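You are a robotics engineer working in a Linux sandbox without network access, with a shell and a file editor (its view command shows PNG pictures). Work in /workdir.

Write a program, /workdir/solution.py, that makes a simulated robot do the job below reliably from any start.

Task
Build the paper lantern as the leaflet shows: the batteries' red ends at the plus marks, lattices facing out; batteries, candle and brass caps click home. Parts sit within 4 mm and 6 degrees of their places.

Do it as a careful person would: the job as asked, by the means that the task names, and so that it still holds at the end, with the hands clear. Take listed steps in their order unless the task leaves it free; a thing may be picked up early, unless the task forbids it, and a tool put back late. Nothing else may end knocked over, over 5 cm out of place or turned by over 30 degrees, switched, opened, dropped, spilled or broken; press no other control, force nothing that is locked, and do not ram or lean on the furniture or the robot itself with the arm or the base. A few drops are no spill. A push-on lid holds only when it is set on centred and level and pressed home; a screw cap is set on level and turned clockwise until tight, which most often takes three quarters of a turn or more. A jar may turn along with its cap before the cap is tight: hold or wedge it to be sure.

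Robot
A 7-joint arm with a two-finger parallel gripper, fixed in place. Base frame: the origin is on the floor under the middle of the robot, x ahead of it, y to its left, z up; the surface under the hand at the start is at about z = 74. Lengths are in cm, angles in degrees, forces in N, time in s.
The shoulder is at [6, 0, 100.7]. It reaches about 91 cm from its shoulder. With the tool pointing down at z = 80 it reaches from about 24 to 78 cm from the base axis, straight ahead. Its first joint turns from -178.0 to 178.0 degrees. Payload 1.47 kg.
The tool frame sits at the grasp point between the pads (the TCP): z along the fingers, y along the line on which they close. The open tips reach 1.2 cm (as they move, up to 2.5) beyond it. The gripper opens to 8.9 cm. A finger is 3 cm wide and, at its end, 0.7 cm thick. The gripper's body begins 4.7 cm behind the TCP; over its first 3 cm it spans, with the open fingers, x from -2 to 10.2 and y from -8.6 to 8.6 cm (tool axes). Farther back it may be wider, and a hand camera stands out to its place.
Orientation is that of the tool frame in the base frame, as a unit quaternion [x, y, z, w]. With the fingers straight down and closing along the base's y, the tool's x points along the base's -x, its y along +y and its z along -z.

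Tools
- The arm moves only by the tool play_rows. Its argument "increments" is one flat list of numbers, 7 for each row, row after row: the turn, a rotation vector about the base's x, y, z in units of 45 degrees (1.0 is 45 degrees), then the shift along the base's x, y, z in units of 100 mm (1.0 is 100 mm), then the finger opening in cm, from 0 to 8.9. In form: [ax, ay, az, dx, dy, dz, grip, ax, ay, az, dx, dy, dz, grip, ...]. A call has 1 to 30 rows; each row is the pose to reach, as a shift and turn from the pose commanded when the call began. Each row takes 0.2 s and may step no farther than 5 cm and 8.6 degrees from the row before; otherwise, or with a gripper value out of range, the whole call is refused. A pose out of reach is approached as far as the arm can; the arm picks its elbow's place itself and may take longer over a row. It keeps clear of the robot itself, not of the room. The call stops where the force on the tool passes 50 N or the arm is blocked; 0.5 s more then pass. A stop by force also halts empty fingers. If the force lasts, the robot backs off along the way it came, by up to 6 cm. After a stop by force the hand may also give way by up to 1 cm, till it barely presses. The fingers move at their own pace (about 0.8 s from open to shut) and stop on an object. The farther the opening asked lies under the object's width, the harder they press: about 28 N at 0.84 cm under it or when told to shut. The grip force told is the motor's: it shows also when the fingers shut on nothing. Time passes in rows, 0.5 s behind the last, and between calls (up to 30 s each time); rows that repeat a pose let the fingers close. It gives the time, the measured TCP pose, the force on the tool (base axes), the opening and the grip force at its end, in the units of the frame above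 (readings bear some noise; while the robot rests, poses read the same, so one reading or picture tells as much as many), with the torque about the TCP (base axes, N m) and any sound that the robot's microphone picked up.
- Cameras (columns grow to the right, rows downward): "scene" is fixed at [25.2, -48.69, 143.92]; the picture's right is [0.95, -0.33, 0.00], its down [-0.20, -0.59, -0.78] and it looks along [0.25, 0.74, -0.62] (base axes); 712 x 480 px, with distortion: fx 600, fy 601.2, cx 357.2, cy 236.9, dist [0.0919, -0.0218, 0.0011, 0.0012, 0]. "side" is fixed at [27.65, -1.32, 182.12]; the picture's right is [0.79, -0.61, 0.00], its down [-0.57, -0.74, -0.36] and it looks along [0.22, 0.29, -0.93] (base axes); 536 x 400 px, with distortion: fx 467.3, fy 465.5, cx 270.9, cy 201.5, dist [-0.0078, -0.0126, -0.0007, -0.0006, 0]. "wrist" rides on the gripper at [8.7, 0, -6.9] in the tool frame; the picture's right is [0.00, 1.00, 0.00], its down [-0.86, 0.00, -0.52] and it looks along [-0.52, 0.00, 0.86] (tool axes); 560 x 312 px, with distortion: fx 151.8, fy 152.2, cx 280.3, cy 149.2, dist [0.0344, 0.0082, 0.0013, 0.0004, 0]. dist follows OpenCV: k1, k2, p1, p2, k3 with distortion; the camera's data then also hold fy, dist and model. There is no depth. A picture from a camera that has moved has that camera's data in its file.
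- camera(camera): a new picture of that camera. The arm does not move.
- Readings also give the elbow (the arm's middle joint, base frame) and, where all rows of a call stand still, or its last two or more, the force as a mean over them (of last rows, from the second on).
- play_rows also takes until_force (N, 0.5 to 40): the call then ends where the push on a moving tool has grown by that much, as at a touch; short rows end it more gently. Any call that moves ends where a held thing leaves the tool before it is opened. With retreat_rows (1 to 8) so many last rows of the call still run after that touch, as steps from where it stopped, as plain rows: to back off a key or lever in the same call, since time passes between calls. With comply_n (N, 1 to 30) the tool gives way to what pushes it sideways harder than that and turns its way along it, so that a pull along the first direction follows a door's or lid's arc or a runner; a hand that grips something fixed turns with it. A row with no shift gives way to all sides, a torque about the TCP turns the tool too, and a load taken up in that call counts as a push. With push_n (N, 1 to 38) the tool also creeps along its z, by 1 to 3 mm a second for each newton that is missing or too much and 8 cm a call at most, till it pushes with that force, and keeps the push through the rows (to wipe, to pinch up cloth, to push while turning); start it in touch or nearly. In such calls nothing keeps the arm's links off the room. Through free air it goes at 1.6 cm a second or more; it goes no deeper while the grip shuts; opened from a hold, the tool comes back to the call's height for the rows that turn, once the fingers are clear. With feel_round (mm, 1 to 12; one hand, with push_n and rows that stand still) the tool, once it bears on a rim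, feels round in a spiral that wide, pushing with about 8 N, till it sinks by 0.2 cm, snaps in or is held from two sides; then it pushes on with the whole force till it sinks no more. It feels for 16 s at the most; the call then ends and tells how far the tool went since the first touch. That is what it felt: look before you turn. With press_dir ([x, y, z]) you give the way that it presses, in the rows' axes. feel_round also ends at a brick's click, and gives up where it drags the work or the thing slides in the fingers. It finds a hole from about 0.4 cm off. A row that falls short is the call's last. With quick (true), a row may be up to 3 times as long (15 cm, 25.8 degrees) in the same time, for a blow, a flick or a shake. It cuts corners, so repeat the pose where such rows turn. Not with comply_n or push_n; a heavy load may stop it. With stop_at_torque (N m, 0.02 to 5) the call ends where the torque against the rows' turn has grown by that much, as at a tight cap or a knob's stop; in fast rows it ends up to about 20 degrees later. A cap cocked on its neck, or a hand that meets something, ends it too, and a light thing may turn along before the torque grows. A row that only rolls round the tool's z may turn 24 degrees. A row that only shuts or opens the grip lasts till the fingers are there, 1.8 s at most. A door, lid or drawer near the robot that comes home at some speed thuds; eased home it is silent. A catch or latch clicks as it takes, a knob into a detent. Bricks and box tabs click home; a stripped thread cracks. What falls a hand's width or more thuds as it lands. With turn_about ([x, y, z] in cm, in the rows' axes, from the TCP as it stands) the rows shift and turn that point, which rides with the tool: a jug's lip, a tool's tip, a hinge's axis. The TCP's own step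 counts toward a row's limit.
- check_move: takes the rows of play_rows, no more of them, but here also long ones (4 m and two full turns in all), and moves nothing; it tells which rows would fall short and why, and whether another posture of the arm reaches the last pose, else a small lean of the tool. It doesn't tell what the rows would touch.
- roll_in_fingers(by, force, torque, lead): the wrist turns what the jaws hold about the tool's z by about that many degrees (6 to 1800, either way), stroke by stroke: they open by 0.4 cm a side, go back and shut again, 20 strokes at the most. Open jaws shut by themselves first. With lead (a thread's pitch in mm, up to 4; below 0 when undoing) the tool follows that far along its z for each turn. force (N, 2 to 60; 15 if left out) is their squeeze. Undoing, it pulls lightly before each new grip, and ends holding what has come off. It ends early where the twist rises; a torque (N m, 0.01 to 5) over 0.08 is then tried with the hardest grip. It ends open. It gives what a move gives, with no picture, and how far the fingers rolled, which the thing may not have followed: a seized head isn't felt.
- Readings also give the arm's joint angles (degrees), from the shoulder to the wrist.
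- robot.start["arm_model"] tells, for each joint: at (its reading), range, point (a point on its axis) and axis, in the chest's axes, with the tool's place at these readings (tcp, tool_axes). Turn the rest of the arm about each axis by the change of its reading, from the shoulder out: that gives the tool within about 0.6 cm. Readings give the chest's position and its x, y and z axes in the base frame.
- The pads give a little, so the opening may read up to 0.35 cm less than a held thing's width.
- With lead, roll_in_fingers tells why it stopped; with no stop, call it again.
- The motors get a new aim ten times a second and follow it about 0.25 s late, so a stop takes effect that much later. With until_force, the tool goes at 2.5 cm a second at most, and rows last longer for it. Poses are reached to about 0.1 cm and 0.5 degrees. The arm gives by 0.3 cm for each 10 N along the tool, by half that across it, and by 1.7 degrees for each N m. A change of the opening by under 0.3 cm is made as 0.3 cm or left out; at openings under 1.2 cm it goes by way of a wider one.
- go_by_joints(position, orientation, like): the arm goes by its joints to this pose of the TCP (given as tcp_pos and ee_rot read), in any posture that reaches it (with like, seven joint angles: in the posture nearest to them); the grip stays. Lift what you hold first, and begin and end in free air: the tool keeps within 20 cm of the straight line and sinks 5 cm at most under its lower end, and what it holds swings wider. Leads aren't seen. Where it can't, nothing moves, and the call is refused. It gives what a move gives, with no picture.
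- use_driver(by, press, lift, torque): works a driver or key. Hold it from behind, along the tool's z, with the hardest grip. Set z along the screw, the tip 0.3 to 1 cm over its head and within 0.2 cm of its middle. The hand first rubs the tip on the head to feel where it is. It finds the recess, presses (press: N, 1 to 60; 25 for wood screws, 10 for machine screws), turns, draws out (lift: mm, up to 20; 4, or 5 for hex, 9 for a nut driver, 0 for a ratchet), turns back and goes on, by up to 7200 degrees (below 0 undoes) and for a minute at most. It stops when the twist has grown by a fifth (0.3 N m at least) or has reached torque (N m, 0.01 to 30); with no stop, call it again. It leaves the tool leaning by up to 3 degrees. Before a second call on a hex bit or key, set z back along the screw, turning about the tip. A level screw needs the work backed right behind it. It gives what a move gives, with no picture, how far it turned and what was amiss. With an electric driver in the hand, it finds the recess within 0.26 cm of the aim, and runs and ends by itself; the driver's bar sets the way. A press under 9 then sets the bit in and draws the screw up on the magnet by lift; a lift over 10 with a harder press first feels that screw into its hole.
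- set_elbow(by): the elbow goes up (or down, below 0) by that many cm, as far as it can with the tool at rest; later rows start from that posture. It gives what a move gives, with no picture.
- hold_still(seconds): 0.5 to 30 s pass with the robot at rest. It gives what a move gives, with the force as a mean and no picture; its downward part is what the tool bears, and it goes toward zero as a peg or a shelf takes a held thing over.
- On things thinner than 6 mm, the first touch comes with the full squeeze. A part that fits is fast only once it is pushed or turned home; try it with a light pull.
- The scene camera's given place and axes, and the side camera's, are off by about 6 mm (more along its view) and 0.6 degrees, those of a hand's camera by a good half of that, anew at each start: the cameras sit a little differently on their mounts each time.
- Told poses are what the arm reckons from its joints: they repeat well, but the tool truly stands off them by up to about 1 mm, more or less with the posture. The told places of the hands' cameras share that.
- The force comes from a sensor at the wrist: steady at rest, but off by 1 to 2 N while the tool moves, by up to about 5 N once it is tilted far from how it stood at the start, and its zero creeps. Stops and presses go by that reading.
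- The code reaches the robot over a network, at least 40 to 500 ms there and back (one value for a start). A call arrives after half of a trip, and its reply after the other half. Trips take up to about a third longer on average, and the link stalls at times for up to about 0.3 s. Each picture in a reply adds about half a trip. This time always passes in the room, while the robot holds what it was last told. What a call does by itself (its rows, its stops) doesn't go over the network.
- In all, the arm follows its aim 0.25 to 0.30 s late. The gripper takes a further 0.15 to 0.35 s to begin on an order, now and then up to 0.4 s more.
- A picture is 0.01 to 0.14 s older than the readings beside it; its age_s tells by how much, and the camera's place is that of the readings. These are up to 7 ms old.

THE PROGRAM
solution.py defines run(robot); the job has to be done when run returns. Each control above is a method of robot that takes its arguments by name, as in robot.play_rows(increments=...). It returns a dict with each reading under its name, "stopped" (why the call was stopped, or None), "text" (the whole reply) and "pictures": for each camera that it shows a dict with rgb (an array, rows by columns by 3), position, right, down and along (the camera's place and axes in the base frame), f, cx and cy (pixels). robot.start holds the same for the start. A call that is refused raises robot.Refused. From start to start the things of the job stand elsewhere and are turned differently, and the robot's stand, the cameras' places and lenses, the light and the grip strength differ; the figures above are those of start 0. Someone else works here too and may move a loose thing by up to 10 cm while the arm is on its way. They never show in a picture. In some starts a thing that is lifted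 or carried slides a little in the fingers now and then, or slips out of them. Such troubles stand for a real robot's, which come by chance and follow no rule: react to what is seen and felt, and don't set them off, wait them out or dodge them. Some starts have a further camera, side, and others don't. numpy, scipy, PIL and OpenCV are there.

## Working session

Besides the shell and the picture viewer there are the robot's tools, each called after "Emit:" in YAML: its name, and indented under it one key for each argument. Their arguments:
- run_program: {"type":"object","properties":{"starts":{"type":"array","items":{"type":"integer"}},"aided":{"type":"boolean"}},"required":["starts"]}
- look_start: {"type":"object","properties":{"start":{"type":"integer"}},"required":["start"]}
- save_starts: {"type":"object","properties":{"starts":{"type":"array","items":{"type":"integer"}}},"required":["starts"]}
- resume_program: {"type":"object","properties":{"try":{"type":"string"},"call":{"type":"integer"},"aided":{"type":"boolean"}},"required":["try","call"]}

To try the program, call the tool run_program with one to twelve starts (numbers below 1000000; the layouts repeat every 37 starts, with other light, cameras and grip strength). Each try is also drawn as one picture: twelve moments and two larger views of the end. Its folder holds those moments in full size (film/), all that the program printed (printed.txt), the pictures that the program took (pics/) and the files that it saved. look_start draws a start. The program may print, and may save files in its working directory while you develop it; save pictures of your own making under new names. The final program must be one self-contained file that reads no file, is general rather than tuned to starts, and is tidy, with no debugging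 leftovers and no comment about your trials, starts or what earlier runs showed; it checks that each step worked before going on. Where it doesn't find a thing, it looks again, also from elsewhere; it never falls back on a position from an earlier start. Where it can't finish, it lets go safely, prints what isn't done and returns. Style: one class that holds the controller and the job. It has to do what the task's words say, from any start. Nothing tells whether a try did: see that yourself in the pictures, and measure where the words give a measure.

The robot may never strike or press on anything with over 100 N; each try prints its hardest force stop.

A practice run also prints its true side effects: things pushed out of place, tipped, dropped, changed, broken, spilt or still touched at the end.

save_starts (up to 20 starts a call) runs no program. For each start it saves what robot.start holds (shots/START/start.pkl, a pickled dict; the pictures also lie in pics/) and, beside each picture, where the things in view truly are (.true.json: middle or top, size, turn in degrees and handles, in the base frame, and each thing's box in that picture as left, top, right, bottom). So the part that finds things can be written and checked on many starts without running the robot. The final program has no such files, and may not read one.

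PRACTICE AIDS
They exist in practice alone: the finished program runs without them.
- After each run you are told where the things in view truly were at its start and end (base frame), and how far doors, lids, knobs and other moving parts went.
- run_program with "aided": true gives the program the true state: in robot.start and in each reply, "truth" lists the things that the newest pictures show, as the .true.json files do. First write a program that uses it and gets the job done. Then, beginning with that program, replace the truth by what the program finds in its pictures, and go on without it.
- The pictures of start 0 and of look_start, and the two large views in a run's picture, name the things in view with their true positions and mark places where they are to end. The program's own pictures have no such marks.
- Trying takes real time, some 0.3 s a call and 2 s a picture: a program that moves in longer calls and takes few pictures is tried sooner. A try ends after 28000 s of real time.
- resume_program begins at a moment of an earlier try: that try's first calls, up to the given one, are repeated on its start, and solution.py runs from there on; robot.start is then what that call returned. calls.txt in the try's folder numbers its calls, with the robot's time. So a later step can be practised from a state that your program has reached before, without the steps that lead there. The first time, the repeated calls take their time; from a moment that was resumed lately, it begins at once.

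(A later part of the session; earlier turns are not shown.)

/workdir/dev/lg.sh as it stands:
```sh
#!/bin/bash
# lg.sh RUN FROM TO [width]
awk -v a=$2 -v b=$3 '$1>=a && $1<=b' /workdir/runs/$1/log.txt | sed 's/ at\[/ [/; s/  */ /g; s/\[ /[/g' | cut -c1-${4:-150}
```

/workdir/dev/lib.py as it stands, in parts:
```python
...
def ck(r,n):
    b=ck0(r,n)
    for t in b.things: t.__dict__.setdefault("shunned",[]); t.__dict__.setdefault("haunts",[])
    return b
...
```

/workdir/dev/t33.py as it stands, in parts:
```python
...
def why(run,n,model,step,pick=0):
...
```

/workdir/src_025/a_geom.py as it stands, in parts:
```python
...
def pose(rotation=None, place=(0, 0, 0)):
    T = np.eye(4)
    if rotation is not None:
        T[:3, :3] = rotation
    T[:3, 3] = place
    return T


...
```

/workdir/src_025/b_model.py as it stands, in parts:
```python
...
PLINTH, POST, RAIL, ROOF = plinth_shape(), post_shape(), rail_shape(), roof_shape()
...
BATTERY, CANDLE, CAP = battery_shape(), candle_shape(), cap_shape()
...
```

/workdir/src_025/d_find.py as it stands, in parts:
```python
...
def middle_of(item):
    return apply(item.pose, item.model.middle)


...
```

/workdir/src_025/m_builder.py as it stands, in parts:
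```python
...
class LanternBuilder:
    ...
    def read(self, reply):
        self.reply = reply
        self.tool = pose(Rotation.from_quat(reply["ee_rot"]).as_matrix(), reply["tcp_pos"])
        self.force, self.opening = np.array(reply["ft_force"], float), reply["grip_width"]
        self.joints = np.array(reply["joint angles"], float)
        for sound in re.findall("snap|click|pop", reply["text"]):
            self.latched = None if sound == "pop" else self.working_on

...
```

Emit:
run_program:
  starts: [0,31,32,33,34,35,36,17,19,23,26,1]
  aided: true

```text
start 0: the program ran to its end; ended at 1005 s after 543 calls; force stops 0; side effects: none; picture: runs/025_start0/film.png
truly, at the start (base frame, cm): lantern plinth middle [39.7, 28.8, 76.0], turned 32.0 degrees; grooved post middle [63.9, 20.4, 83.0], turned -49.0 degrees; grooved post middle [68.2, 15.5, 83.0], turned -49.0 degrees; grooved post middle [72.5, 10.6, 83.0], turned -49.0 degrees; grooved post middle [76.7, 5.7, 83.0], turned -49.0 degrees; cream lattice panel middle [18.7, 55.3, 80.7], turned -45.0 degrees; red lattice panel middle [28.8, 45.0, 80.7], turned -45.0 degrees; cream lattice panel middle [23.7, 60.2, 80.7], turned -45.0 degrees; red lattice panel middle [33.8, 50.0, 80.7], turned -45.0 degrees; top rail middle [44.3, 2.5, 74.6], turned -55.0 degrees; top rail middle [49.5, 9.0, 75.4], turned 136.0 degrees; top rail middle [58.9, 10.4, 75.4], turned -49.0 degrees; top rail middle [62.7, 13.6, 75.4], turned -49.0 degrees; lantern roof middle [18.0, 38.7, 77.1], turned 127.0 degrees; lantern battery middle [66.1, -11.5, 75.2], turned 144.0 degrees; lantern battery middle [55.9, -3.1, 75.5], turned 8.0 degrees
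truly, at the end (base frame, cm): lantern plinth middle [39.7, 28.9, 76.0], turned 32.0 degrees; grooved post middle [37.8, 20.6, 83.0], turned 32.0 degrees; grooved post middle [41.6, 37.1, 83.1], turned -148.0 degrees; grooved post middle [48.0, 27.0, 83.0], turned 122.0 degrees; grooved post middle [31.4, 30.7, 83.0], turned -58.0 degrees; cream lattice panel middle [43.0, 23.8, 82.7], turned 32.0 degrees; red lattice panel middle [44.8, 32.0, 82.7], turned 122.0 degrees; cream lattice panel middle [36.6, 34.0, 82.7], turned -148.0 degrees; red lattice panel middle [34.7, 25.6, 82.7], turned -58.0 degrees; top rail middle [42.9, 23.8, 89.4], turned 32.0 degrees; top rail middle [36.5, 34.0, 89.4], turned -148.0 degrees; top rail middle [34.6, 25.7, 89.4], turned 122.0 degrees; top rail middle [44.8, 32.0, 89.4], turned 122.0 degrees; lantern roof middle [39.7, 28.9, 91.7], turned 122.0 degrees; lantern battery middle [38.0, 31.8, 77.9], turned 32.0 degrees; lantern battery middle [41.6, 26.0, 77.9], turned 32.0 degrees
378 739s TROUBLE the fingers did not get hold of a rail
The lantern is built.
543 1005s END cpu 70

start 31: the program ran to its end; ended at 1164 s after 553 calls; force stops 0; side effects: none; picture: runs/025_start31/film.png
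truly, at the start (base frame, cm): lantern plinth middle [35.9, -0.5, 76.0], turned 68.0 degrees; grooved post middle [48.3, -17.5, 83.0], turned -90.0 degrees; grooved post middle [48.3, -24.0, 83.0], turned -90.0 degrees; grooved post middle [48.2, -30.5, 83.0], turned -90.0 degrees; grooved post middle [48.2, -37.0, 83.0], turned -90.0 degrees; cream lattice panel middle [40.9, 37.4, 80.7], turned -91.0 degrees; red lattice panel middle [40.7, 23.0, 80.7], turned -91.0 degrees; cream lattice panel middle [47.9, 37.3, 80.7], turned -91.0 degrees; red lattice panel middle [47.7, 22.9, 80.7], turned -91.0 degrees; top rail middle [25.4, -22.5, 75.4], turned 78.0 degrees; top rail middle [32.9, -21.7, 75.4], turned -90.0 degrees; top rail middle [37.9, -21.8, 75.4], turned -90.0 degrees; top rail middle [42.9, -21.8, 75.4], turned -90.0 degrees; lantern roof middle [28.4, 21.5, 77.1], turned -54.0 degrees; lantern battery middle [24.2, -43.8, 74.7], turned 169.0 degrees; lantern battery middle [33.5, -36.9, 75.9], turned -90.0 degrees
truly, at the end (base frame, cm): lantern plinth middle [35.9, -0.5, 76.0], turned 68.0 degrees; grooved post middle [28.1, -3.8, 83.0], turned -22.0 degrees; grooved post middle [39.2, -8.3, 83.0], turned 68.0 degrees; grooved post middle [43.7, 2.9, 83.0], turned 158.0 degrees; grooved post middle [32.6, 7.3, 83.0], turned -112.0 degrees; cream lattice panel middle [41.5, -2.7, 82.7], turned 69.0 degrees; red lattice panel middle [33.7, -6.0, 82.7], turned -22.0 degrees; cream lattice panel middle [30.4, 1.8, 82.7], turned -112.0 degrees; red lattice panel middle [38.2, 5.1, 82.7], turned 158.0 degrees; top rail middle [30.3, 1.8, 89.4], turned -112.0 degrees; top rail middle [41.5, -2.7, 89.4], turned 68.0 degrees; top rail middle [33.7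, -6.0, 89.4], turned -22.0 degrees; top rail middle [38.1, 5.1, 89.4], turned -22.0 degrees; lantern roof middle [35.9, -0.5, 91.7], turned -112.0 degrees; lantern battery middle [32.7, 0.8, 78.0], turned 68.0 degrees; lantern battery middle [39.0, -1.7, 77.9], turned 68.0 degrees
The lantern is built.
553 1163s END cpu 68

start 32: the program ran to its end; ended at 1400 s after 629 calls; force stops 0; side effects: none; picture: runs/025_start32/film.png
truly, at the start (base frame, cm): lantern plinth middle [48.2, 3.3, 76.0], turned 95.0 degrees; grooved post middle [54.8, -14.6, 83.0], turned -89.0 degrees; grooved post middle [54.8, -21.1, 83.0], turned -89.0 degrees; grooved post middle [54.9, -27.6, 83.0], turned -89.0 degrees; grooved post middle [55.0, -34.1, 83.0], turned -89.0 degrees; cream lattice panel middle [46.3, 43.7, 80.7], turned -90.0 degrees; red lattice panel middle [46.3, 29.3, 80.7], turned -90.0 degrees; cream lattice panel middle [53.3, 43.7, 80.7], turned -90.0 degrees; red lattice panel middle [53.3, 29.3, 80.7], turned -90.0 degrees; top rail middle [34.4, -19.1, 75.4], turned -89.0 degrees; top rail middle [39.4, -19.0, 75.4], turned -89.0 degrees; top rail middle [44.4, -19.0, 75.4], turned -89.0 degrees; top rail middle [49.4, -18.9, 75.4], turned -89.0 degrees; lantern roof middle [35.8, 29.5, 77.1], turned -90.0 degrees; lantern battery middle [39.4, -40.1, 75.2], turned 99.0 degrees; lantern battery middle [27.9, -29.5, 74.7], turned 99.0 degrees
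truly, at the end (base frame, cm): lantern plinth middle [48.2, 3.3, 76.0], turned 95.0 degrees; grooved post middle [42.7, -3.2, 83.1], turned 5.0 degrees; grooved post middle [53.7, 9.8, 83.1], turned -175.0 degrees; grooved post middle [54.6, -2.2, 83.1], turned 95.0 degrees; grooved post middle [41.7, 8.8, 83.1], turned -85.0 degrees; cream lattice panel middle [42.2, 2.8, 82.7], turned -85.0 degrees; red lattice panel middle [48.7, -2.7, 82.7], turned 5.0 degrees; cream lattice panel middle [54.2, 3.8, 82.7], turned 95.0 degrees; red lattice panel middle [47.7, 9.3, 82.7], turned -175.0 degrees; top rail middle [42.2, 2.8, 89.4], turned -85.0 degrees; top rail middle [54.2, 3.8, 89.4], turned -86.0 degrees; top rail middle [47.7, 9.3, 89.4], turned 4.0 degrees; top rail middle [48.6, -2.7, 89.4], turned 5.0 degrees; lantern roof middle [48.1, 3.3, 91.7], turned -85.0 degrees; lantern battery middle [51.5, 3.6, 77.9], turned 95.0 degrees; lantern battery middle [44.8, 3.1, 78.0], turned 95.0 degrees
68 175s TROUBLE a battery slipped out of the fingers
430 1009s TROUBLE the fingers did not get hold of a cap
507 1152s MISHAP a cap slipped out of the fingers
507 1152s TROUBLE a cap slipped out of the fingers
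563 1275s TROUBLE a cap slipped out of the fingers
577 1300s TROUBLE a cap slipped out of the fingers
The lantern is built.

start 33: the program ran to its end; ended at 202 s after 106 calls; force stops 0; side effects: none; picture: runs/025_start33/film.png
truly, at the start (base frame, cm): lantern plinth middle [39.5, 44.0, 76.0], turned -69.0 degrees; grooved post middle [61.1, 28.0, 83.0], turned -38.0 degrees; grooved post middle [66.2, 24.0, 83.0], turned -38.0 degrees; grooved post middle [71.4, 20.0, 83.0], turned -38.0 degrees; grooved post middle [76.5, 16.0, 83.0], turned -38.0 degrees; cream lattice panel middle [12.4, 67.2, 80.7], turned -45.0 degrees; red lattice panel middle [22.6, 57.0, 80.7], turned -45.0 degrees; cream lattice panel middle [17.4, 72.1, 80.7], turned -45.0 degrees; red lattice panel middle [27.6, 62.0, 80.7], turned -45.0 degrees; top rail middle [52.0, 9.2, 75.4], turned -38.0 degrees; top rail middle [55.1, 13.1, 75.4], turned -38.0 degrees; top rail middle [58.1, 17.1, 75.4], turned -38.0 degrees; top rail middle [61.2, 21.1, 75.4], turned -38.0 degrees; lantern roof middle [18.6, 48.7, 77.1], turned -45.0 degrees; lantern battery middle [63.2, -0.8, 75.7], turned 55.0 degrees; lantern battery middle [85.1, 10.6, 74.7], turned -80.0 degrees
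truly, at the end (base frame, cm): lantern plinth middle [39.5, 44.0, 76.0], turned -69.0 degrees; grooved post middle [61.1, 28.0, 83.0], turned -38.0 degrees; grooved post middle [66.2, 24.0, 83.0], turned -38.0 degrees; grooved post middle [71.4, 20.0, 83.0], turned -38.0 degrees; grooved post middle [76.5, 16.0, 83.0], turned -38.0 degrees; cream lattice panel middle [12.4, 67.2, 80.7], turned -45.0 degrees; red lattice panel middle [22.6, 57.0, 80.7], turned -45.0 degrees; cream lattice panel middle [17.4, 72.1, 80.7], turned -45.0 degrees; red lattice panel middle [27.6, 62.0, 80.7], turned -45.0 degrees; top rail middle [52.0, 9.2, 75.4], turned -38.0 degrees; top rail middle [55.1, 13.1, 75.4], turned -38.0 degrees; top rail middle [58.1, 17.1, 75.4], turned -38.0 degrees; top rail middle [61.2, 21.1, 75.4], turned -38.0 degrees; lantern roof middle [18.6, 48.7, 77.1], turned -45.0 degrees; lantern battery middle [42.7, 45.3, 77.9], turned -69.0 degrees; lantern battery middle [85.1, 10.6, 74.7], turned -80.0 degrees
77 155s TROUBLE there is no way to take a battery
81 162s TROUBLE there is no way to take a battery
85 167s TROUBLE there is no way to take a battery
89 173s TROUBLE there is no way to take a battery
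93 180s TROUBLE there is no way to take a battery
97 188s TROUBLE there is no way to take a battery
Stopped: there is no way to take a battery
Not done: batteries, candle, posts, cream panels, red panels, lower rails, upper rails, brass caps, roof

start 34: the program ran to its end; ended at 1024 s after 521 calls; force stops 0; side effects: none; picture: runs/025_start34/film.png
truly, at the start (base frame, cm): lantern plinth middle [44.3, 27.6, 76.0], turned 175.0 degrees; grooved post middle [64.6, 20.6, 83.0], turned -47.0 degrees; grooved post middle [69.1, 15.9, 83.0], turned -47.0 degrees; grooved post middle [73.5, 11.1, 83.0], turned -47.0 degrees; grooved post middle [78.0, 6.4, 83.0], turned -47.0 degrees; cream lattice panel middle [19.9, 63.7, 80.7], turned -48.0 degrees; red lattice panel middle [29.7, 53.1, 80.7], turned -48.0 degrees; cream lattice panel middle [25.1, 68.4, 80.7], turned -48.0 degrees; red lattice panel middle [34.8, 57.8, 80.7], turned -48.0 degrees; top rail middle [52.7, 3.5, 75.4], turned -47.0 degrees; top rail middle [56.4, 6.9, 75.4], turned -47.0 degrees; top rail middle [60.0, 10.3, 75.4], turned -47.0 degrees; top rail middle [63.6, 13.8, 75.4], turned -47.0 degrees; lantern roof middle [17.6, 47.2, 77.1], turned -92.0 degrees; lantern battery middle [68.6, -9.4, 75.4], turned 119.0 degrees; lantern battery middle [66.1, 1.0, 75.5], turned 28.0 degrees
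truly, at the end (base frame, cm): lantern plinth middle [44.3, 27.6, 76.0], turned 175.0 degrees; grooved post middle [37.8, 22.1, 83.1], turned -5.0 degrees; grooved post middle [49.8, 21.1, 83.0], turned 85.0 degrees; grooved post middle [38.8, 34.1, 83.1], turned -95.0 degrees; grooved post middle [50.8, 33.1, 83.0], turned 175.0 degrees; cream lattice panel middle [43.9, 21.6, 82.7], turned -5.0 degrees; red lattice panel middle [50.3, 27.1, 82.7], turned 85.0 degrees; cream lattice panel middle [44.9, 33.6, 82.7], turned 175.0 degrees; red lattice panel middle [38.3, 28.2, 82.7], turned -95.0 degrees; top rail middle [43.8, 21.7, 89.4], turned -5.0 degrees; top rail middle [44.9, 33.6, 89.4], turned -5.0 degrees; top rail middle [38.4, 28.1, 89.4], turned 85.0 degrees; top rail middle [50.3, 27.1, 89.4], turned 85.0 degrees; lantern roof middle [44.3, 27.6, 91.7], turned -95.0 degrees; lantern battery middle [44.6, 31.0, 77.9], turned 175.0 degrees; lantern battery middle [44.1, 24.2, 77.9], turned 175.0 degrees
The lantern is built.
521 1024s END cpu 64

start 35: the program ran to its end; ended at 1052 s after 582 calls; force stops 0; side effects: none; picture: runs/025_start35/film.png
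truly, at the start (base frame, cm): lantern plinth middle [41.0, -5.1, 76.0], turned 9.0 degrees; grooved post middle [50.6, -22.3, 83.0], turned -83.0 degrees; grooved post middle [51.4, -28.7, 83.0], turned -83.0 degrees; grooved post middle [52.2, -35.2, 83.0], turned -83.0 degrees; grooved post middle [53.0, -41.6, 83.0], turned -83.0 degrees; cream lattice panel middle [45.7, 31.5, 80.7], turned -90.0 degrees; red lattice panel middle [45.8, 17.1, 80.7], turned -90.0 degrees; cream lattice panel middle [52.7, 31.5, 80.7], turned -90.0 degrees; red lattice panel middle [52.8, 17.1, 80.7], turned -90.0 degrees; top rail middle [30.5, -25.3, 75.4], turned -72.0 degrees; top rail middle [35.9, -28.5, 75.4], turned -83.0 degrees; top rail middle [40.8, -27.9, 75.4], turned -83.0 degrees; top rail middle [45.8, -27.2, 75.4], turned -83.0 degrees; lantern roof middle [38.2, 15.4, 77.1], turned -176.0 degrees; lantern battery middle [29.2, -46.4, 75.2], turned 3.0 degrees; lantern battery middle [37.8, -49.5, 74.7], turned 170.0 degrees
truly, at the end (base frame, cm): lantern plinth middle [41.0, -5.2, 76.0], turned 9.0 degrees; grooved post middle [36.1, -12.1, 83.1], turned 9.0 degrees; grooved post middle [34.1, -0.2, 83.1], turned -81.0 degrees; grooved post middle [48.0, -10.1, 83.0], turned 99.0 degrees; grooved post middle [46.0, 1.7, 83.0], turned -170.0 degrees; cream lattice panel middle [42.1, -11.1, 82.7], turned 9.0 degrees; red lattice panel middle [35.2, -6.2, 82.7], turned -81.0 degrees; cream lattice panel middle [40.1, 0.7, 82.7], turned -171.0 degrees; red lattice panel middle [47.0, -4.2, 82.7], turned 100.0 degrees; top rail middle [40.0, 0.7, 89.4], turned 9.0 degrees; top rail middle [42.0, -11.2, 89.4], turned 10.0 degrees; top rail middle [35.1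, -6.2, 89.4], turned -81.0 degrees; top rail middle [46.9, -4.2, 89.4], turned -81.0 degrees; lantern roof middle [41.1, -5.3, 91.7], turned -170.0 degrees; lantern battery middle [40.6, -1.8, 77.9], turned 9.0 degrees; lantern battery middle [41.7, -8.5, 77.9], turned 9.0 degrees
216 393s MISHAP a post slipped out of the fingers
216 393s TROUBLE a post slipped out of the fingers
The lantern is built.
582 1052s END cpu 82

start 36: the program ran to its end; ended at 1089 s after 602 calls; force stops 0; side effects: none; picture: runs/025_start36/film.png
truly, at the start (base frame, cm): 
truly, at the end (base frame, cm): lantern plinth middle [37.2, 29.5, 76.0], turned 14.0 degrees; grooved post middle [32.9, 22.3, 83.0], turned 13.0 degrees; grooved post middle [44.5, 25.2, 83.0], turned 104.0 degrees; grooved post middle [41.6, 36.8, 83.0], turned -166.0 degrees; grooved post middle [30.0, 34.0, 83.0], turned -76.0 degrees; cream lattice panel middle [38.7, 23.8, 82.7], turned 14.0 degrees; red lattice panel middle [43.1, 31.1, 82.7], turned 104.0 degrees; cream lattice panel middle [35.9, 35.4, 82.7], turned -166.0 degrees; red lattice panel middle [31.4, 28.2, 82.7], turned -76.0 degrees; top rail middle [38.7, 23.8, 89.4], turned 14.0 degrees; top rail middle [35.9, 35.4, 89.4], turned 14.0 degrees; top rail middle [31.5, 28.1, 89.4], turned 104.0 degrees; top rail middle [43.1, 31.0, 89.4], turned 104.0 degrees; lantern roof middle [37.3, 29.6, 91.7], turned 14.0 degrees; lantern battery middle [38.1, 26.3, 77.9], turned 14.0 degrees; lantern battery middle [36.5, 32.9, 77.9], turned 14.0 degrees
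198 360s MISHAP a post slipped out of the fingers
198 360s TROUBLE a post slipped out of the fingers
280 523s MISHAP a cream panel has slid in the fingers
The lantern is built.
602 1089s END cpu 86

start 17: the program ran to its end; ended at 1356 s after 602 calls; force stops 0; side effects: none; picture: runs/025_start17/film.png
truly, at the start (base frame, cm): lantern plinth middle [46.7, -10.9, 76.0], turned -63.0 degrees; grooved post middle [52.0, -30.0, 83.0], turned -90.0 degrees; grooved post middle [52.0, -36.5, 83.0], turned -90.0 degrees; grooved post middle [52.0, -43.0, 83.0], turned -90.0 degrees; grooved post middle [52.0, -49.5, 83.0], turned -90.0 degrees; cream lattice panel middle [47.0, 29.6, 80.7], turned -95.0 degrees; red lattice panel middle [45.7, 15.2, 80.7], turned -95.0 degrees; cream lattice panel middle [54.0, 28.9, 80.7], turned -95.0 degrees; red lattice panel middle [52.6, 14.6, 80.7], turned -95.0 degrees; top rail middle [31.6, -34.3, 75.4], turned -90.0 degrees; top rail middle [42.5, -54.9, 75.1], turned -2.0 degrees; top rail middle [41.6, -34.3, 75.4], turned -90.0 degrees; top rail middle [46.6, -34.3, 75.4], turned -90.0 degrees; lantern roof middle [32.2, 9.9, 77.1], turned 171.0 degrees; lantern battery middle [38.5, -46.4, 75.5], turned 1.0 degrees; lantern battery middle [27.6, -53.9, 75.2], turned -2.0 degrees
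truly, at the end (base frame, cm): lantern plinth middle [46.8, -10.9, 76.0], turned -63.0 degrees; grooved post middle [38.7, -8.3, 83.0], turned -63.0 degrees; grooved post middle [44.2, -19.0, 83.0], turned 27.0 degrees; grooved post middle [49.4, -2.8, 83.0], turned -153.0 degrees; grooved post middle [54.9, -13.5, 83.0], turned 117.0 degrees; cream lattice panel middle [41.4, -13.7, 82.7], turned -63.0 degrees; red lattice panel middle [49.6, -16.2, 82.7], turned 28.0 degrees; cream lattice panel middle [52.2, -8.2, 82.7], turned 118.0 degrees; red lattice panel middle [44.1, -5.6, 82.7], turned -152.0 degrees; top rail middle [41.4, -13.6, 89.4], turned -63.0 degrees; top rail middle [52.2, -8.2, 89.4], turned 117.0 degrees; top rail middle [44.0, -5.6, 89.4], turned 27.0 degrees; top rail middle [49.5, -16.2, 89.4], turned 27.0 degrees; lantern roof middle [46.7, -10.9, 91.7], turned 117.0 degrees; lantern battery middle [49.8, -9.4, 78.0], turned -63.0 degrees; lantern battery middle [43.8, -12.6, 77.9], turned -63.0 degrees
300 703s MISHAP a red panel has slid in the fingers
334 783s MISHAP a red panel has slid in the fingers
385 897s TROUBLE the fingers met something at a rail
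The lantern is built.
602 1356s END cpu 80

start 19: the program ran to its end; ended at 809 s after 402 calls; force stops 0; side effects: none; picture: runs/025_start19/film.png
truly, at the start (base frame, cm): lantern plinth middle [36.9, 36.2, 76.0], turned -138.0 degrees; grooved post middle [58.6, 32.4, 83.0], turned -40.0 degrees; grooved post middle [63.6, 28.2, 83.0], turned -40.0 degrees; grooved post middle [68.6, 24.1, 83.0], turned -40.0 degrees; grooved post middle [73.6, 19.9, 83.0], turned -40.0 degrees; cream lattice panel middle [12.4, 67.2, 80.7], turned -45.0 degrees; red lattice panel middle [22.6, 57.0, 80.7], turned -45.0 degrees; cream lattice panel middle [17.4, 72.1, 80.7], turned -45.0 degrees; red lattice panel middle [27.6, 62.0, 80.7], turned -45.0 degrees; top rail middle [43.7, 14.0, 75.1], turned 135.0 degrees; top rail middle [52.1, 17.8, 75.4], turned -40.0 degrees; top rail middle [55.3, 21.7, 75.4], turned -40.0 degrees; top rail middle [58.5, 25.5, 75.4], turned -40.0 degrees; lantern roof middle [15.4, 46.1, 77.1], turned -104.0 degrees; lantern battery middle [61.0, 1.5, 75.5], turned -78.0 degrees; lantern battery middle [64.2, 8.6, 75.9], turned -40.0 degrees
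truly, at the end (base frame, cm): lantern plinth middle [36.9, 36.2, 76.0], turned -138.0 degrees; grooved post middle [36.5, 27.8, 83.1], turned 42.0 degrees; grooved post middle [37.4, 44.7, 83.0], turned -139.0 degrees; grooved post middle [45.4, 35.7, 83.1], turned 132.0 degrees; grooved post middle [28.4, 36.7, 83.0], turned -48.0 degrees; cream lattice panel middle [32.9, 40.6, 82.7], turned -138.0 degrees; red lattice panel middle [41.4, 40.2, 82.7], turned 132.0 degrees; cream lattice panel middle [40.9, 31.8, 82.7], turned 42.0 degrees; red lattice panel middle [32.5, 32.2, 82.7], turned -48.0 degrees; top rail middle [43.7, 14.0, 75.1], turned 135.0 degrees; top rail middle [40.9, 31.7, 89.4], turned 42.0 degrees; top rail middle [55.3, 21.7, 75.4], turned -40.0 degrees; top rail middle [58.5, 25.5, 75.4], turned -40.0 degrees; lantern roof middle [15.4, 46.1, 77.1], turned -104.0 degrees; lantern battery middle [34.7, 38.8, 77.9], turned -138.0 degrees; lantern battery middle [39.2, 33.7, 77.9], turned -138.0 degrees
271 547s MISHAP a cream panel has slid in the fingers
328 665s MISHAP a red panel has slid in the fingers
354 723s TROUBLE there is no way to take a rail
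377 765s TROUBLE there is no way to take a rail
381 772s TROUBLE there is no way to take a rail
385 778s TROUBLE there is no way to take a rail
Stopped: there is no way to take a rail
Not done: lower rails, upper rails, brass caps, roof

start 23: the program ran to its end; ended at 1539 s after 809 calls; force stops 0; side effects: none; picture: runs/025_start23/film.png
truly, at the start (base frame, cm): lantern plinth middle [46.5, 27.8, 76.0], turned 138.0 degrees; grooved post middle [61.8, 17.6, 83.0], turned -48.0 degrees; grooved post middle [66.2, 12.8, 83.0], turned -48.0 degrees; grooved post middle [70.6, 8.0, 83.0], turned -48.0 degrees; grooved post middle [74.9, 3.2, 83.0], turned -48.0 degrees; cream lattice panel middle [18.0, 55.9, 80.7], turned -43.0 degrees; red lattice panel middle [28.6, 46.1, 80.7], turned -43.0 degrees; cream lattice panel middle [22.7, 61.0, 80.7], turned -43.0 degrees; red lattice panel middle [33.3, 51.2, 80.7], turned -43.0 degrees; top rail middle [49.6, 0.8, 75.4], turned -48.0 degrees; top rail middle [48.9, 7.7, 75.4], turned 127.0 degrees; top rail middle [57.0, 7.5, 75.4], turned -48.0 degrees; top rail middle [60.7, 10.8, 75.4], turned -48.0 degrees; lantern roof middle [24.1, 33.7, 77.1], turned -171.0 degrees; lantern battery middle [60.3, -10.1, 75.9], turned -48.0 degrees; lantern battery middle [64.0, -6.7, 75.9], turned -48.0 degrees
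truly, at the end (base frame, cm): lantern plinth middle [46.6, 27.8, 76.0], turned 138.0 degrees; grooved post middle [47.0, 19.3, 83.0], turned 48.0 degrees; grooved post middle [46.1, 36.3, 83.0], turned -132.0 degrees; grooved post middle [38.1, 27.3, 83.0], turned -42.0 degrees; grooved post middle [55.0, 28.3, 83.0], turned 138.0 degrees; cream lattice panel middle [50.6, 32.3, 82.7], turned 138.0 degrees; red lattice panel middle [28.6, 46.1, 80.7], turned -43.0 degrees; cream lattice panel middle [23.2, 37.9, 77.8], turned 4.0 degrees; red lattice panel middle [33.3, 51.2, 80.7], turned -43.0 degrees; top rail middle [49.6, 0.8, 75.4], turned -48.0 degrees; top rail middle [48.9, 7.7, 75.4], turned 127.0 degrees; top rail middle [57.0, 7.5, 75.4], turned -48.0 degrees; top rail middle [60.7, 10.8, 75.4], turned -48.0 degrees; lantern roof middle [24.1, 33.7, 77.1], turned -171.0 degrees; lantern battery middle [48.8, 30.3, 77.9], turned 138.0 degrees; lantern battery middle [44.3, 25.3, 78.0], turned 138.0 degrees
233 461s MISHAP a post slipped out of the fingers
233 461s TROUBLE a post slipped out of the fingers
283 542s TROUBLE a post was not found again
378 744s MISHAP a cream panel slipped out of the fingers
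378 744s TROUBLE a cream panel slipped out of the fingers
461 886s TROUBLE a cream panel was not found again
Stopped: a cream panel was not found again
Not done: cream panels, red panels, lower rails, upper rails, brass caps, roof

start 26: the program ran to its end; ended at 1139 s after 609 calls; force stops 0; side effects: none; picture: runs/025_start26/film.png
truly, at the start (base frame, cm): lantern plinth middle [60.3, -9.0, 76.0], turned -13.0 degrees; grooved post middle [67.3, -28.3, 83.0], turned -93.0 degrees; grooved post middle [67.0, -34.8, 83.0], turned -93.0 degrees; grooved post middle [66.7, -41.3, 83.0], turned -93.0 degrees; grooved post middle [66.4, -47.7, 83.0], turned -93.0 degrees; cream lattice panel middle [61.5, 27.6, 80.7], turned -81.0 degrees; red lattice panel middle [63.8, 13.4, 80.7], turned -81.0 degrees; cream lattice panel middle [68.4, 28.7, 80.7], turned -81.0 degrees; red lattice panel middle [70.7, 14.5, 80.7], turned -81.0 degrees; top rail middle [46.7, -31.7, 75.4], turned -93.0 degrees; top rail middle [51.8, -29.3, 75.4], turned 99.0 degrees; top rail middle [56.7, -32.1, 75.4], turned -93.0 degrees; top rail middle [61.7, -32.3, 75.4], turned -93.0 degrees; lantern roof middle [53.3, 10.1, 77.1], turned 147.0 degrees; lantern battery middle [58.6, -53.2, 74.7], turned -17.0 degrees; lantern battery middle [48.0, -51.0, 75.5], turned -107.0 degrees
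truly, at the end (base frame, cm): lantern plinth middle [60.3, -9.0, 76.0], turned -13.0 degrees; grooved post middle [53.1, -13.5, 83.1], turned -14.0 degrees; grooved post middle [55.8, -1.8, 83.1], turned -103.0 degrees; grooved post middle [67.5, -4.5, 83.0], turned 167.0 degrees; grooved post middle [64.8, -16.2, 83.0], turned 76.0 degrees; cream lattice panel middle [59.0, -14.9, 82.7], turned -13.0 degrees; red lattice panel middle [66.1, -10.4, 82.7], turned 77.0 degrees; cream lattice panel middle [61.7, -3.2, 82.7], turned 167.0 degrees; red lattice panel middle [54.5, -7.6, 82.7], turned -104.0 degrees; top rail middle [58.9, -14.8, 89.4], turned -13.0 degrees; top rail middle [61.7, -3.2, 89.4], turned 167.0 degrees; top rail middle [54.5, -7.6, 89.4], turned 76.0 degrees; top rail middle [66.2, -10.4, 89.4], turned 76.0 degrees; lantern roof middle [60.3, -9.0, 91.7], turned 167.0 degrees; lantern battery middle [61.2, -5.7, 77.9], turned -13.0 degrees; lantern battery middle [59.6, -12.3, 77.9], turned -13.0 degrees
87 179s MISHAP a battery slipped out of the fingers
87 179s TROUBLE a battery slipped out of the fingers
342 662s MISHAP a red panel has slid in the fingers
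358 692s MISHAP a red panel has slid in the fingers
The lantern is built.
609 1139s END cpu 76

start 1: the program ran to its end; ended at 1114 s after 555 calls; force stops 0; side effects: none; picture: runs/025_start1/film.png
truly, at the start (base frame, cm): lantern plinth middle [38.3, 30.5, 76.0], turned 33.0 degrees; grooved post middle [59.4, 25.2, 83.0], turned -42.0 degrees; grooved post middle [64.3, 20.9, 83.0], turned -42.0 degrees; grooved post middle [69.2, 16.6, 83.0], turned -42.0 degrees; grooved post middle [74.0, 12.3, 83.0], turned -42.0 degrees; cream lattice panel middle [16.0, 63.6, 80.7], turned -45.0 degrees; red lattice panel middle [26.1, 53.5, 80.7], turned -45.0 degrees; cream lattice panel middle [20.9, 68.6, 80.7], turned -45.0 degrees; red lattice panel middle [31.1, 58.4, 80.7], turned -45.0 degrees; top rail middle [49.1, 7.2, 75.4], turned -42.0 degrees; top rail middle [52.4, 10.9, 75.4], turned -42.0 degrees; top rail middle [55.7, 14.6, 75.4], turned -42.0 degrees; top rail middle [59.1, 18.4, 75.4], turned -42.0 degrees; lantern roof middle [18.6, 46.2, 77.1], turned -45.0 degrees; lantern battery middle [71.5, 5.1, 75.5], turned -16.0 degrees; lantern battery middle [67.6, -7.8, 74.7], turned 34.0 degrees
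truly, at the end (base frame, cm): lantern plinth middle [38.3, 30.5, 76.0], turned 33.0 degrees; grooved post middle [36.5, 22.3, 83.0], turned 32.0 degrees; grooved post middle [40.2, 38.8, 83.1], turned -147.0 degrees; grooved post middle [46.7, 28.7, 83.0], turned 123.0 degrees; grooved post middle [30.1, 32.4, 83.1], turned -57.0 degrees; cream lattice panel middle [41.6, 25.5, 82.7], turned 33.0 degrees; red lattice panel middle [43.4, 33.8, 82.7], turned 122.0 degrees; cream lattice panel middle [35.2, 35.7, 82.7], turned -147.0 degrees; red lattice panel middle [33.3, 27.3, 82.7], turned -58.0 degrees; top rail middle [41.5, 25.5, 89.4], turned 32.0 degrees; top rail middle [35.2, 35.6, 89.4], turned 32.0 degrees; top rail middle [33.3, 27.3, 89.4], turned 122.0 degrees; top rail middle [43.4, 33.8, 89.4], turned 122.0 degrees; lantern roof middle [38.4, 30.6, 91.7], turned -58.0 degrees; lantern battery middle [36.6, 33.5, 77.9], turned 33.0 degrees; lantern battery middle [40.2, 27.7, 77.9], turned 33.0 degrees
497 1020s TROUBLE the fingers did not get hold of a cap
The lantern is built.
555 1114s END cpu 68
```

```bash
cd /workdir; cat dev/t33.py; dev/lg.sh 025_start33 60 80 200 | tail -12; echo; dev/lg.sh 025_start19 345 402 190 | head -40
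```

```text
exec(open('/workdir/dev/t16.py').read())
def why(run,n,model,step,pick=0):
    b=ck(run,n); t=[t for t in b.things if t.model is model and t.carrier is not b.plinth][pick]; oth=[o for o in b.things if o is not t]
    print(run,middle_of(t),t.pose[:3,2],'moves',t.moves,'inland',cv2.pointPolygonTest(b.table,tuple(middle_of(t)[:2]),True))
    for o in oth:
        d=np.linalg.norm(room_of([o]).points-middle_of(t),axis=1).min()
        if d<11: print('  near',o.model.name,round(d,1),middle_of(o),vec(inverse(o.pose)@shift(*middle_of(t)))[:3])
    g,m,c=pick_options(t); room=room_of(oth)
    gs=np.array([pick_gap(t,t.pose@g[k],m[k].width,room)[0] for k in range(len(g))]); print('  options',len(g),'free',(gs>=LEAST_GAP).sum())
    seats=[s for s in dict(b.steps)[step] if s.part is None]
    print(chain(t,seats,b.plinth,b.things,b.table)[0])
    return b,t
if __name__=='__main__':
    why('024_start17',161,CANDLE,'candle'); why('024_start19',165,CANDLE,'candle'); why('024_start23',665,CAP,'brass caps')
60 126s probe [0 0] 0.47 [-0.12 0.09 -0.16] [0.03 0.02 0. ] [0.2 -0.1 0.8]
61 127s lowered 0.5 [0.3 0.4 0.5]
63 132s lowered 0.44 [0.3 1.5 0.7]
66 135s plinth #30 plinth s0.62 c0.83 n1163 [39.4 43.99 75.97] err[-0.1 -0.01 -0.03] yaw-0 t0 1 [-0.04 -0.02 -0. ] 0.0 [0.01 0.01 0.11]
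66 135s check #31 battery s0.76 c1.00 n127 [42.54 45.31 78.15] err[-0.16 0.01 -0.15] yaw-0 t0 0.14 [-0.04 0.12 0.05] [0.76 0.73 0.61 0.62 0.49 0.43]
72 143s pressed True -0.06 [-0.1 -0.3 6.6] 0.0
73 145s --- batteries cpu 34
77 155s locate #32 battery s0.79 c1.00 n286 [85.04 10.68 74.68] err[-0.06 0.08 -0.02] yaw-0 t132 new 0.77 alone 0.85 0.4 up 0.00 [0.05 -0.17 -0. ]
77 155s TROUBLE there is no way to take a battery
77 155s --- batteries cpu 35

347 712s lowered -0.01 [-1.4 0.5 0.8]
350 715s plinth #124 plinth s0.58 c0.64 n3529 [36.96 36.13 76. ] err[0.06 -0.07 -0. ] yaw0 t0 1 [0.03 -0.03 0.02] -0.2 [0.01 0.01 0.06]
350 715s check #125 red panel s0.85 c1.00 n153 [41.43 40.15 82.67] err[0.03 -0.05 -0.03] yaw1 t0 0.12 [0.04 -0.02 -0.03] [0.85 0.83 0.81 0.88 0.3 0.24]
350 715s --- lower rails cpu 53
354 723s locate #126 rail s0.74 c1.00 n1149 [43.72 13.98 75.1 ] err[0.02 -0.02 0. ] yaw1 t42 new 0.76 alone 0.76 0.1 up 0.73 [-0.01 -0.02 0.1 ]
354 723s TROUBLE there is no way to take a rail
354 723s --- lower rails cpu 55
358 730s locate #127 rail s0.76 c1.00 n1205 [51.98 17.8 75.42] err[-0.12 -0. 0.02] yaw1 t0 new 0.73 alone 0.74 0.1 up 1.00 [0.01 -0.01 0. ]
358 730s plan rail ('lower rails', 1) cost 0.7 open 3.8 gap 0.60 tilt 0/0 [0. 0. 2.15 0. 180. 0. ]
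360 733s locate #128 rail s0.76 c1.00 n1729 [52.05 17.76 75.43] err[-0.05 -0.04 0.03] yaw0 t0 new 0.85 alone 0.86 0.2 up 1.00 [0.06 -0.04 0.01]
365 741s hold #129 rail s0.84 c0.99 n530 [51.98 17.68 79.18] err[-0.02 -0.12 -0.02] yaw1 t0 [-0.02 0.01 -0.08] | alt 0.83 n530 [-0.02 0.01 -0.1 ] 2.0
367 745s hold #130 rail s0.77 c0.85 n530 [40.93 31.59 94.8 ] err[0.03 -0.11 0. ] yaw0 t0 [0.01 -0.01 0.16] | alt 0.77 n531 [0.01 -0.02 0.22] 2.0
367 745s plinth #131 plinth s0.59 c0.46 n2196 [36.86 36.09 75.97] err[-0.04 -0.11 -0.03] yaw0 t0 1 [-0.1 -0.03 -0.01] -0.2 [0.01 0.02 0.1 ]
369 750s probe [0 0] -0.02 [0.29 0.06 0.04] [-0.05 -0.02 -0.02] [-1.6 0.2 0.6]
370 756s lowered 0.03 [-1.6 0.5 0.8]
373 759s plinth #132 plinth s0.60 c0.79 n2390 [36.85 36.12 75.96] err[-0.05 -0.08 -0.04] yaw0 t0 1 [-0.01 0.03 -0.01] 0.1 [0.01 0.02 0.09]
373 759s check #133 rail s0.76 c1.00 n408 [40.87 31.61 89.37] err[-0.03 -0.09 -0.03] yaw1 t0 0.12 [-0.01 -0.07 -0.03] [0.76 0.69 0.65 0.73 0.68 0.59]
373 759s --- lower rails cpu 57
377 765s locate #134 rail s0.70 c1.00 n1174 [43.65 13.98 75.12] err[-0.05 -0.02 0.02] yaw1 t42 new 0.67 alone 0.68 0.0 up 0.71 [-0.08 -0. 0.01]
377 765s TROUBLE there is no way to take a rail
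377 765s --- lower rails cpu 58
381 772s locate #135 rail s0.74 c0.97 n1117 [43.71 14. 75.13] err[0.01 -0. 0.03] yaw1 t42 new 0.74 alone 0.76 0.1 up 0.73 [0.07 0.02 0.01]
381 772s TROUBLE there is no way to take a rail
381 772s --- lower rails cpu 60
385 778s locate #136 rail s0.68 c0.92 n1161 [43.64 13.98 75.09] err[-0.06 -0.02 -0.01] yaw1 t42 new 0.65 alone 0.67 0.1 up 0.71 [-0.07 -0.02 -0.03]
385 778s TROUBLE there is no way to take a rail
385 778s --- lower rails cpu 61
389 786s locate #137 rail s0.72 c1.00 n1104 [43.72 13.98 75.05] err[0.02 -0.02 -0.05] yaw1 t42 new 0.76 alone 0.78 0.2 up 0.74 [0.08 -0. -0.04]
389 786s TROUBLE there is no way to take a rail
389 786s --- lower rails cpu 63
393 792s locate #138 rail s0.68 c0.95 n1166 [43.65 13.97 75.11] err[-0.05 -0.03 0.01] yaw1 t42 new 0.64 alone 0.66 0.1 up 0.71 [-0.07 -0.01 0.06]
393 792s TROUBLE there is no way to take a rail
393 792s --- lower rails cpu 64
397 799s locate #139 rail s0.71 c1.00 n1105 [43.71 13.99 75.1 ] err[0.01 -0.01 0. ] yaw1 t42 new 0.72 alone 0.76 0.3 up 0.74 [0.06 0.02 -0.01]
397 799s TROUBLE there is no way to take a rail
397 799s --- lower rails cpu 66
401 805s locate #140 rail s0.68 c0.96 n1162 [43.63 13.97 75.07] err[-0.07 -0.03 -0.03] yaw1 t42 new 0.63 alone 0.66 0.1 up 0.72 [-0.08 -0.02 -0.04]
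401 805s TROUBLE there is no way to take a rail
402 809s END cpu 67
```

```bash
cd /workdir && dev/lg.sh 025_start23 225 470 200 | grep -v -E "probe|lowered|corner" | cut -c1-200 | head -70; awk '$1>=368 && $1<=380' runs/025_start23/calls.log | cut -c1-330
```

```text
225 446s refit #76 post s0.65 c1.00 n474 [74.92 3.23 81.89] err[0.02 0.02 0.07] yaw1 t0 0.66 [0.1 0.03 -0.01] [0.87 0.12 0.5 ]
225 446s plan post ('posts', 0) cost 2.2 open 3.8 gap 0.60 tilt 1/0 [0. 0. 10.5 180. -0. 0. ]
227 449s refit #77 post s0.66 c0.97 n703 [74.92 3.23 81.88] err[0.02 0.02 0.05] yaw1 t0 0.68 [-0. -0. -0.01] [-0.17 0.04 0.04]
232 458s hold #78 post s0.65 c1.00 n271 [75.01 3.15 86.14] err[0.01 0.03 0.01] yaw-0 t0 [0.02 0. 0.03] | alt 0.65 n271 [0.01 0.02 0.11] 1.99
233 461s MISHAP a post slipped out of the fingers
233 461s TROUBLE a post slipped out of the fingers
233 461s --- posts cpu 50
237 467s haunt #79 post s0.12 c0.07 n959 [74.93 3.26 81.88] err[6.24 -7.54 5.26] yaw6 t90 0.15
283 542s TROUBLE a post was not found again
283 542s --- posts cpu 68
287 556s haunt #80 post s0.14 c0.09 n763 [74.84 3.31 81.88] err[6.14 -7.5 5.26] yaw6 t90 0.16
322 619s found #81 post s0.58 c0.69 n1031 [69.61 10.3 77.8 ] err[-0.15 0.01 -0. ] yaw-17 t90
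329 636s locate #82 post s0.75 c0.91 n2136 [69.75 10.29 77.81] err[-0.01 -0. 0.01] yaw26 t90 new 0.69 alone 0.71 0.4 up 0.00 [0.14 -0.01 0.01]
329 636s plan post None cost 8.6 open 3.8 gap 0.60 tilt 30/60 [1.85 0. 7.3 -0. -120. -0. ]
331 640s locate #83 post s0.72 c0.92 n2418 [69.75 10.3 77.81] err[-0.01 0. 0.01] yaw41 t90 new 0.61 alone 0.62 0.2 up 0.00 [0. 0. -0.]
336 650s hold #84 post s0.60 c0.51 n392 [69.81 10.22 82.13] err[0.05 -0.07 0.02] yaw-34 t90 [0.05 0. -0.34] | alt 0.60 n393 [0.05 -0. -0.38] 1.99
339 662s hold #85 post s0.63 c0.76 n394 [12.03 49.96 84.72] err[0.02 -0.04 -0. ] yaw-1 t0 [0.03 0. 0.38] | alt 0.63 n394 [0.03 -0. 0.38] 1.99
344 671s --- posts cpu 87
350 683s locate #86 post s0.68 c0.99 n1807 [12.04 50.03 81.8 ] err[0.04 -0.06 0.08] yaw-0 t0 new 0.67 alone 0.71 0.6 up 1.00 [0.04 0.03 0.05]
350 683s plan post ('posts', 0) cost 0.8 open 3.8 gap 0.60 tilt 0/0 [0. 0. 10.5 127.28 -127.28 0. ]
354 692s locate #87 post s0.68 c0.96 n2035 [12.04 50.03 81.78] err[0.04 -0.06 0.06] yaw-0 t0 new 0.71 alone 0.72 0.2 up 1.00 [-0. -0. -0.02]
359 702s hold #88 post s0.67 c1.00 n273 [12.02 49.94 86.13] err[0.03 -0.16 0.01] yaw-0 t0 [-0.12 0. 0.42] | alt 0.66 n263 [-0.12 0.01 0.46] 1.99
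361 708s hold #89 post s0.61 c1.00 n273 [55.03 28.28 86.73] err[-0.07 -0.12 0.01] yaw0 t0 [0. -0. -0.03] | alt 0.61 n273 [0.01 -0.01 -0.08] 1.99
361 708s plinth #90 plinth s0.66 c0.78 n1934 [46.51 27.78 75.96] err[-0.09 -0.02 -0.04] yaw0 t0 1 [-0.08 -0.03 -0.01] 0.3 [0.02 0.02 0.11]
367 720s plinth #91 plinth s0.65 c0.82 n2003 [46.54 27.77 75.97] err[-0.06 -0.03 -0.03] yaw0 t0 1 [0.04 -0.01 -0. ] -0.0 [0.02 0.02 0.12]
367 720s check #92 post s0.67 c1.00 n234 [55.03 28.25 81.84] err[0.03 -0.05 0.01] yaw0 t0 0.08 [0.02 -0.01 -0.06] [0.67 0.51 0.24 0.27 0.2 0.38]
367 720s --- cream panels cpu 91
369 725s refit #93 cream panel s0.70 c0.70 n410 [22.75 60.87 80.69] err[0.05 -0.13 -0.01] yaw0 t0 0.7 [-0.03 -0.02 -0.01] [-0.53 0.5 0.02]
369 725s plan cream panel ('cream panels', 0) cost 1.2 open 2.4 gap 0.60 tilt 1/0 [0. 0. 9.77 0. 180. 0. ]
371 728s refit #94 cream panel s0.69 c0.92 n683 [22.76 60.88 80.71] err[0.06 -0.12 0.01] yaw0 t0 0.73 [0.01 0.01 0.02] [-0.06 0.13 -0.01]
376 737s hold #95 cream panel s0.76 c0.79 n298 [22.81 60.9 84.43] err[0.11 -0.1 0.03] yaw0 t1 [-0.03 0.02 0.52] | alt 0.75 n313 [-0.05 0.08 0.69] 0.59
378 744s MISHAP a cream panel slipped out of the fingers
378 744s TROUBLE a cream panel slipped out of the fingers
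378 744s --- cream panels cpu 92
413 801s found #96 cream panel s0.56 c0.87 n351 [23.33 37.22 75.03] err[0.13 -0.68 -2.77] yaw0 t118
417 811s locate #97 cream panel s0.36 c1.00 n987 [23.2 37.23 75.07] err[0. -0.67 -2.73] yaw1 t118 new 0.33 alone 0.36 2.6 up 0.00 [-0.13 0.02 0.04]
461 886s TROUBLE a cream panel was not found again
461 886s --- cream panels cpu 111
464 899s refit #98 cream panel s0.67 c0.92 n327 [17.99 55.78 80.7 ] err[-0.01 -0.12 -0. ] yaw1 t0 0.67 [-0.04 0.03 -0. ] [-0.39 0.58 0.27]
464 899s plan cream panel ('cream panels', 0) cost 1.2 open 2.4 gap 0.60 tilt 1/0 [0. 0. 9.77 0. 180. 0. ]
467 905s refit #99 cream panel s0.69 c0.98 n589 [18. 55.76 80.7 ] err[0. -0.14 0. ] yaw0 t0 0.71 [0.01 -0.02 0. ] [-0.24 0.1 -0.2 ]
368 725.0 play_rows 18r g2.7  [22.76, 60.82, 94.56] F [-0.5, 0.0, 0.0] T [-0.02, -0.06, -0.01] w 2.72 0.1 [77, 34, -4, 74, 2, 72, 14] 
369 None camera  {'camera': 'wrist'} None F None T None w None None [] 
370 728.4 play_rows 12r g2.4  [22.82, 60.96, 90.29] F [-0.3, 0.3, 0.0] T [-0.06, -0.04, 0.0] w 2.44 0.1 [69, 36, 8, 78, -5, 67, -60] 
371 None camera  {'camera': 'wrist'} None F None T None w None None [] 
372 729.6 play_rows 1r g2.4  [22.86, 60.94, 90.29] F [-0.2, 0.4, -0.2] T [-0.07, -0.03, 0.0] w 2.44 0.1 [68, 36, 9, 77, -5, 68, -60] 
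373 733.9 play_rows 18r g2.4 {'until_force': 5} [22.82, 60.9, 84.55] F [-0.5, 0.2, 0.1] T [-0.05, -0.06, 0.0] w 2.44 0.0 [68, 39, 9, 82, -6, 60, -60] 
374 735.5 play_rows 2r g0.0  [22.82, 60.9, 84.54] F [-0.3, 0.3, 0.0] T [-0.05, -0.04, 0.0] w 0.59 27.1 [68, 39, 9, 82, -6, 60, -60] mean force: [-0.38, 0.26, 0.09]
375 737.2 play_rows 5r g0.0  [22.8, 60.94, 88.26] F [-0.4, 0.1, -0.2] T [-0.03, -0.05, -0.01] w 0.59 27.3 [69, 37, 7, 79, -4, 65, -60] 
376 None camera  {'camera': 'wrist'} None F None T None w None None [] 
377 742.6 play_rows 21r g0.0  [44.04, 43.38, 103.28] F [-0.2, 0.2, 0.1] T [-0.03, -0.01, 0.0] w 0.59 0.0 [61, 21, -16, 80, 6, 81, 27] 
378 743.5 play_rows 11r g0.0  [45.33, 41.51, 103.25] F [-0.7, 0.2, 0.2] T [-0.03, -0.09, -0.01] w 0.0 20.6 [60, 20, -18, 81, 7, 80, 35] heard: thud | stopped in row 2: the held thing left the tool; the commanded pose is now the measured one
379 746.8 play_rows 13r g0.0  [48.05, 28.04, 94.67] F [-0.1, 0.3, 0.4] T [-0.06, 0.0, -0.02] w 0.0 20.8 [51, 8, -19, 111, 3, 62, 30] 
380 None camera  {'camera': 'wrist'} None F None T None w None None [] 
```

```bash
cd /workdir && cat dev/t16.py | head -40; cat > dev/t36.py <<'EOF'
exec(open('/workdir/dev/t33.py').read().split("if __name__=='__main__':\n    why")[0].replace("exec(open('/workdir/dev/t16.py').read())","exec(open('/workdir/dev/t16.py').read().split('if __name__')[0])"))
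EOF
cat > /tmp/a.py <<'EOF'
exec(open('/workdir/dev/t36.py').read())
b,t=why('025_start33',77,BATTERY,'batteries'); print(b.table.reshape(-1,2).round(0).tolist())
b=ck('025_start19',377); print([(middle_of(t),t.pose[2,2]) for t in b.things if t.model is RAIL])
for k in range(3): 
    if b.things and abs([t for t in b.things if t.model is RAIL and t.carrier is not b.plinth][k].pose[2,2])<0.9: why('025_start19',377,RAIL,'lower rails',k)
EOF
python /tmp/a.py
```

```text
exec(open('/workdir/dev/lib.py').read())
import time
def chain(t,seats,pl,things,table,n=5):
    txt=f'{t.model.name[:4]} r{np.linalg.norm(middle_of(t)[:2]-SHOULDER[:2]):.0f}'
    for k in range(n):
        t0=time.time(); p=best_plan(t,seats,pl,things,table) or best_plan(t,seats,pl,things,table,None,.15)
        if p is None: return txt+f' NONE({time.time()-t0:.0f}s) at{t.pose[:3,3]} z{t.pose[:3,2]}',None
        txt+=f' {"seat" if p.seat else "stage"}{p.cost:.1f}'+(f'({tilt_of(t.pose@p.grasp):.0f}/{tilt_of(p.place):.0f})' if p.cost>3 else '')+(f'[{time.time()-t0:.0f}s]' if time.time()-t0>6 else '')
        if p.seat: return txt,p
        t.pose=p.goal; t.moves+=1
    return txt+' LOOP',None
def scene(s):
    things,table,out=_U(open(f'/workdir/runs/016_start{s}/collect.pkl','rb')).load()
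    for t in things: t.moves=0; t.shunned=[]
    for t,vs in out:
        if t.model in (BATTERY,CANDLE,CAP) and len(vs)>1:
            oth=[o for o in things if o is not t]; t.pose=identify(t.model,plan_under(t,oth),vs[:2],oth).pose
    return things,table,next(t for t in things if t.model is PLINTH)
if sys.argv[0].endswith('t16.py'):
  for s in map(int,sys.argv[1:]):
    things,table,pl=scene(s); res=[]
    for name,seats in leaflet_steps():
        m=seats[0].model
        for t in [t for t in things if t.model is m and t.carrier is not pl and (m is not RAIL or t.pose[2,2]*seats[0].pose[2,2]>0)][:len(seats)]:
            txt,p=chain(t,seats,pl,things,table)
            if p is None or p.cost>3.5 or 'stage' in txt: res.append(txt)
            seat=p.seat if p else seats[0]; t.pose=pl.pose@seat.pose; t.carrier=pl; seats.remove(seat)
    print(s,'; '.join(res))
025_start33 [85.04 10.68 74.68] [ 0.17 -0.99  0.  ] moves 0 inland 11.86660324190752
  near mat of the posts 5.8 [64.69 17.3  75.4 ] [20.18  7.14 -0.12]
  near post 9.4 [76.4  16.13 81.9 ] [10.18  0.94 -2.12]
  near candle 9.2 [72.07 10.36 76.29] [ 1.19 -3.95 14.51]
  options 2 free 0
batt r80 NONE(0s) at[85.04 10.68 74.68] z[ 0.17 -0.99  0.  ]
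[[101.0, 11.0], [92.0, 46.0], [74.0, 68.0], [63.0, 78.0], [43.0, 85.0], [-10.0, 85.0], [-22.0, 79.0], [-23.0, 78.0], [-23.0, 75.0], [-23.0, 75.0], [-20.0, 71.0], [13.0, 37.0], [70.0, -19.0], [71.0, -19.0], [78.0, -12.0], [99.0, 8.0], [99.0, 8.0], [101.0, 10.0]]
[(array([55.15, 21.68, 75.43]), np.float64(-0.9999964087317142)), (array([58.36, 25.55, 75.41]), np.float64(-0.9999793097293531)), (array([40.88, 31.68, 89.4 ]), np.float64(0.9999999999999999)), (array([43.65, 13.98, 75.12]), np.float64(0.7145219170966263))]
025_start19 [43.65 13.98 75.12] [-0.49 -0.5   0.71] moves 0 inland 4.859795043206173
  near mat of the posts 1.2 [61.88 21.63 75.4 ] [ -9.18 -17.52   0.32]
  options 0 free 0
rail r40 NONE(0s) at[43.65 13.98 75.12] z[-0.49 -0.5   0.71]
```

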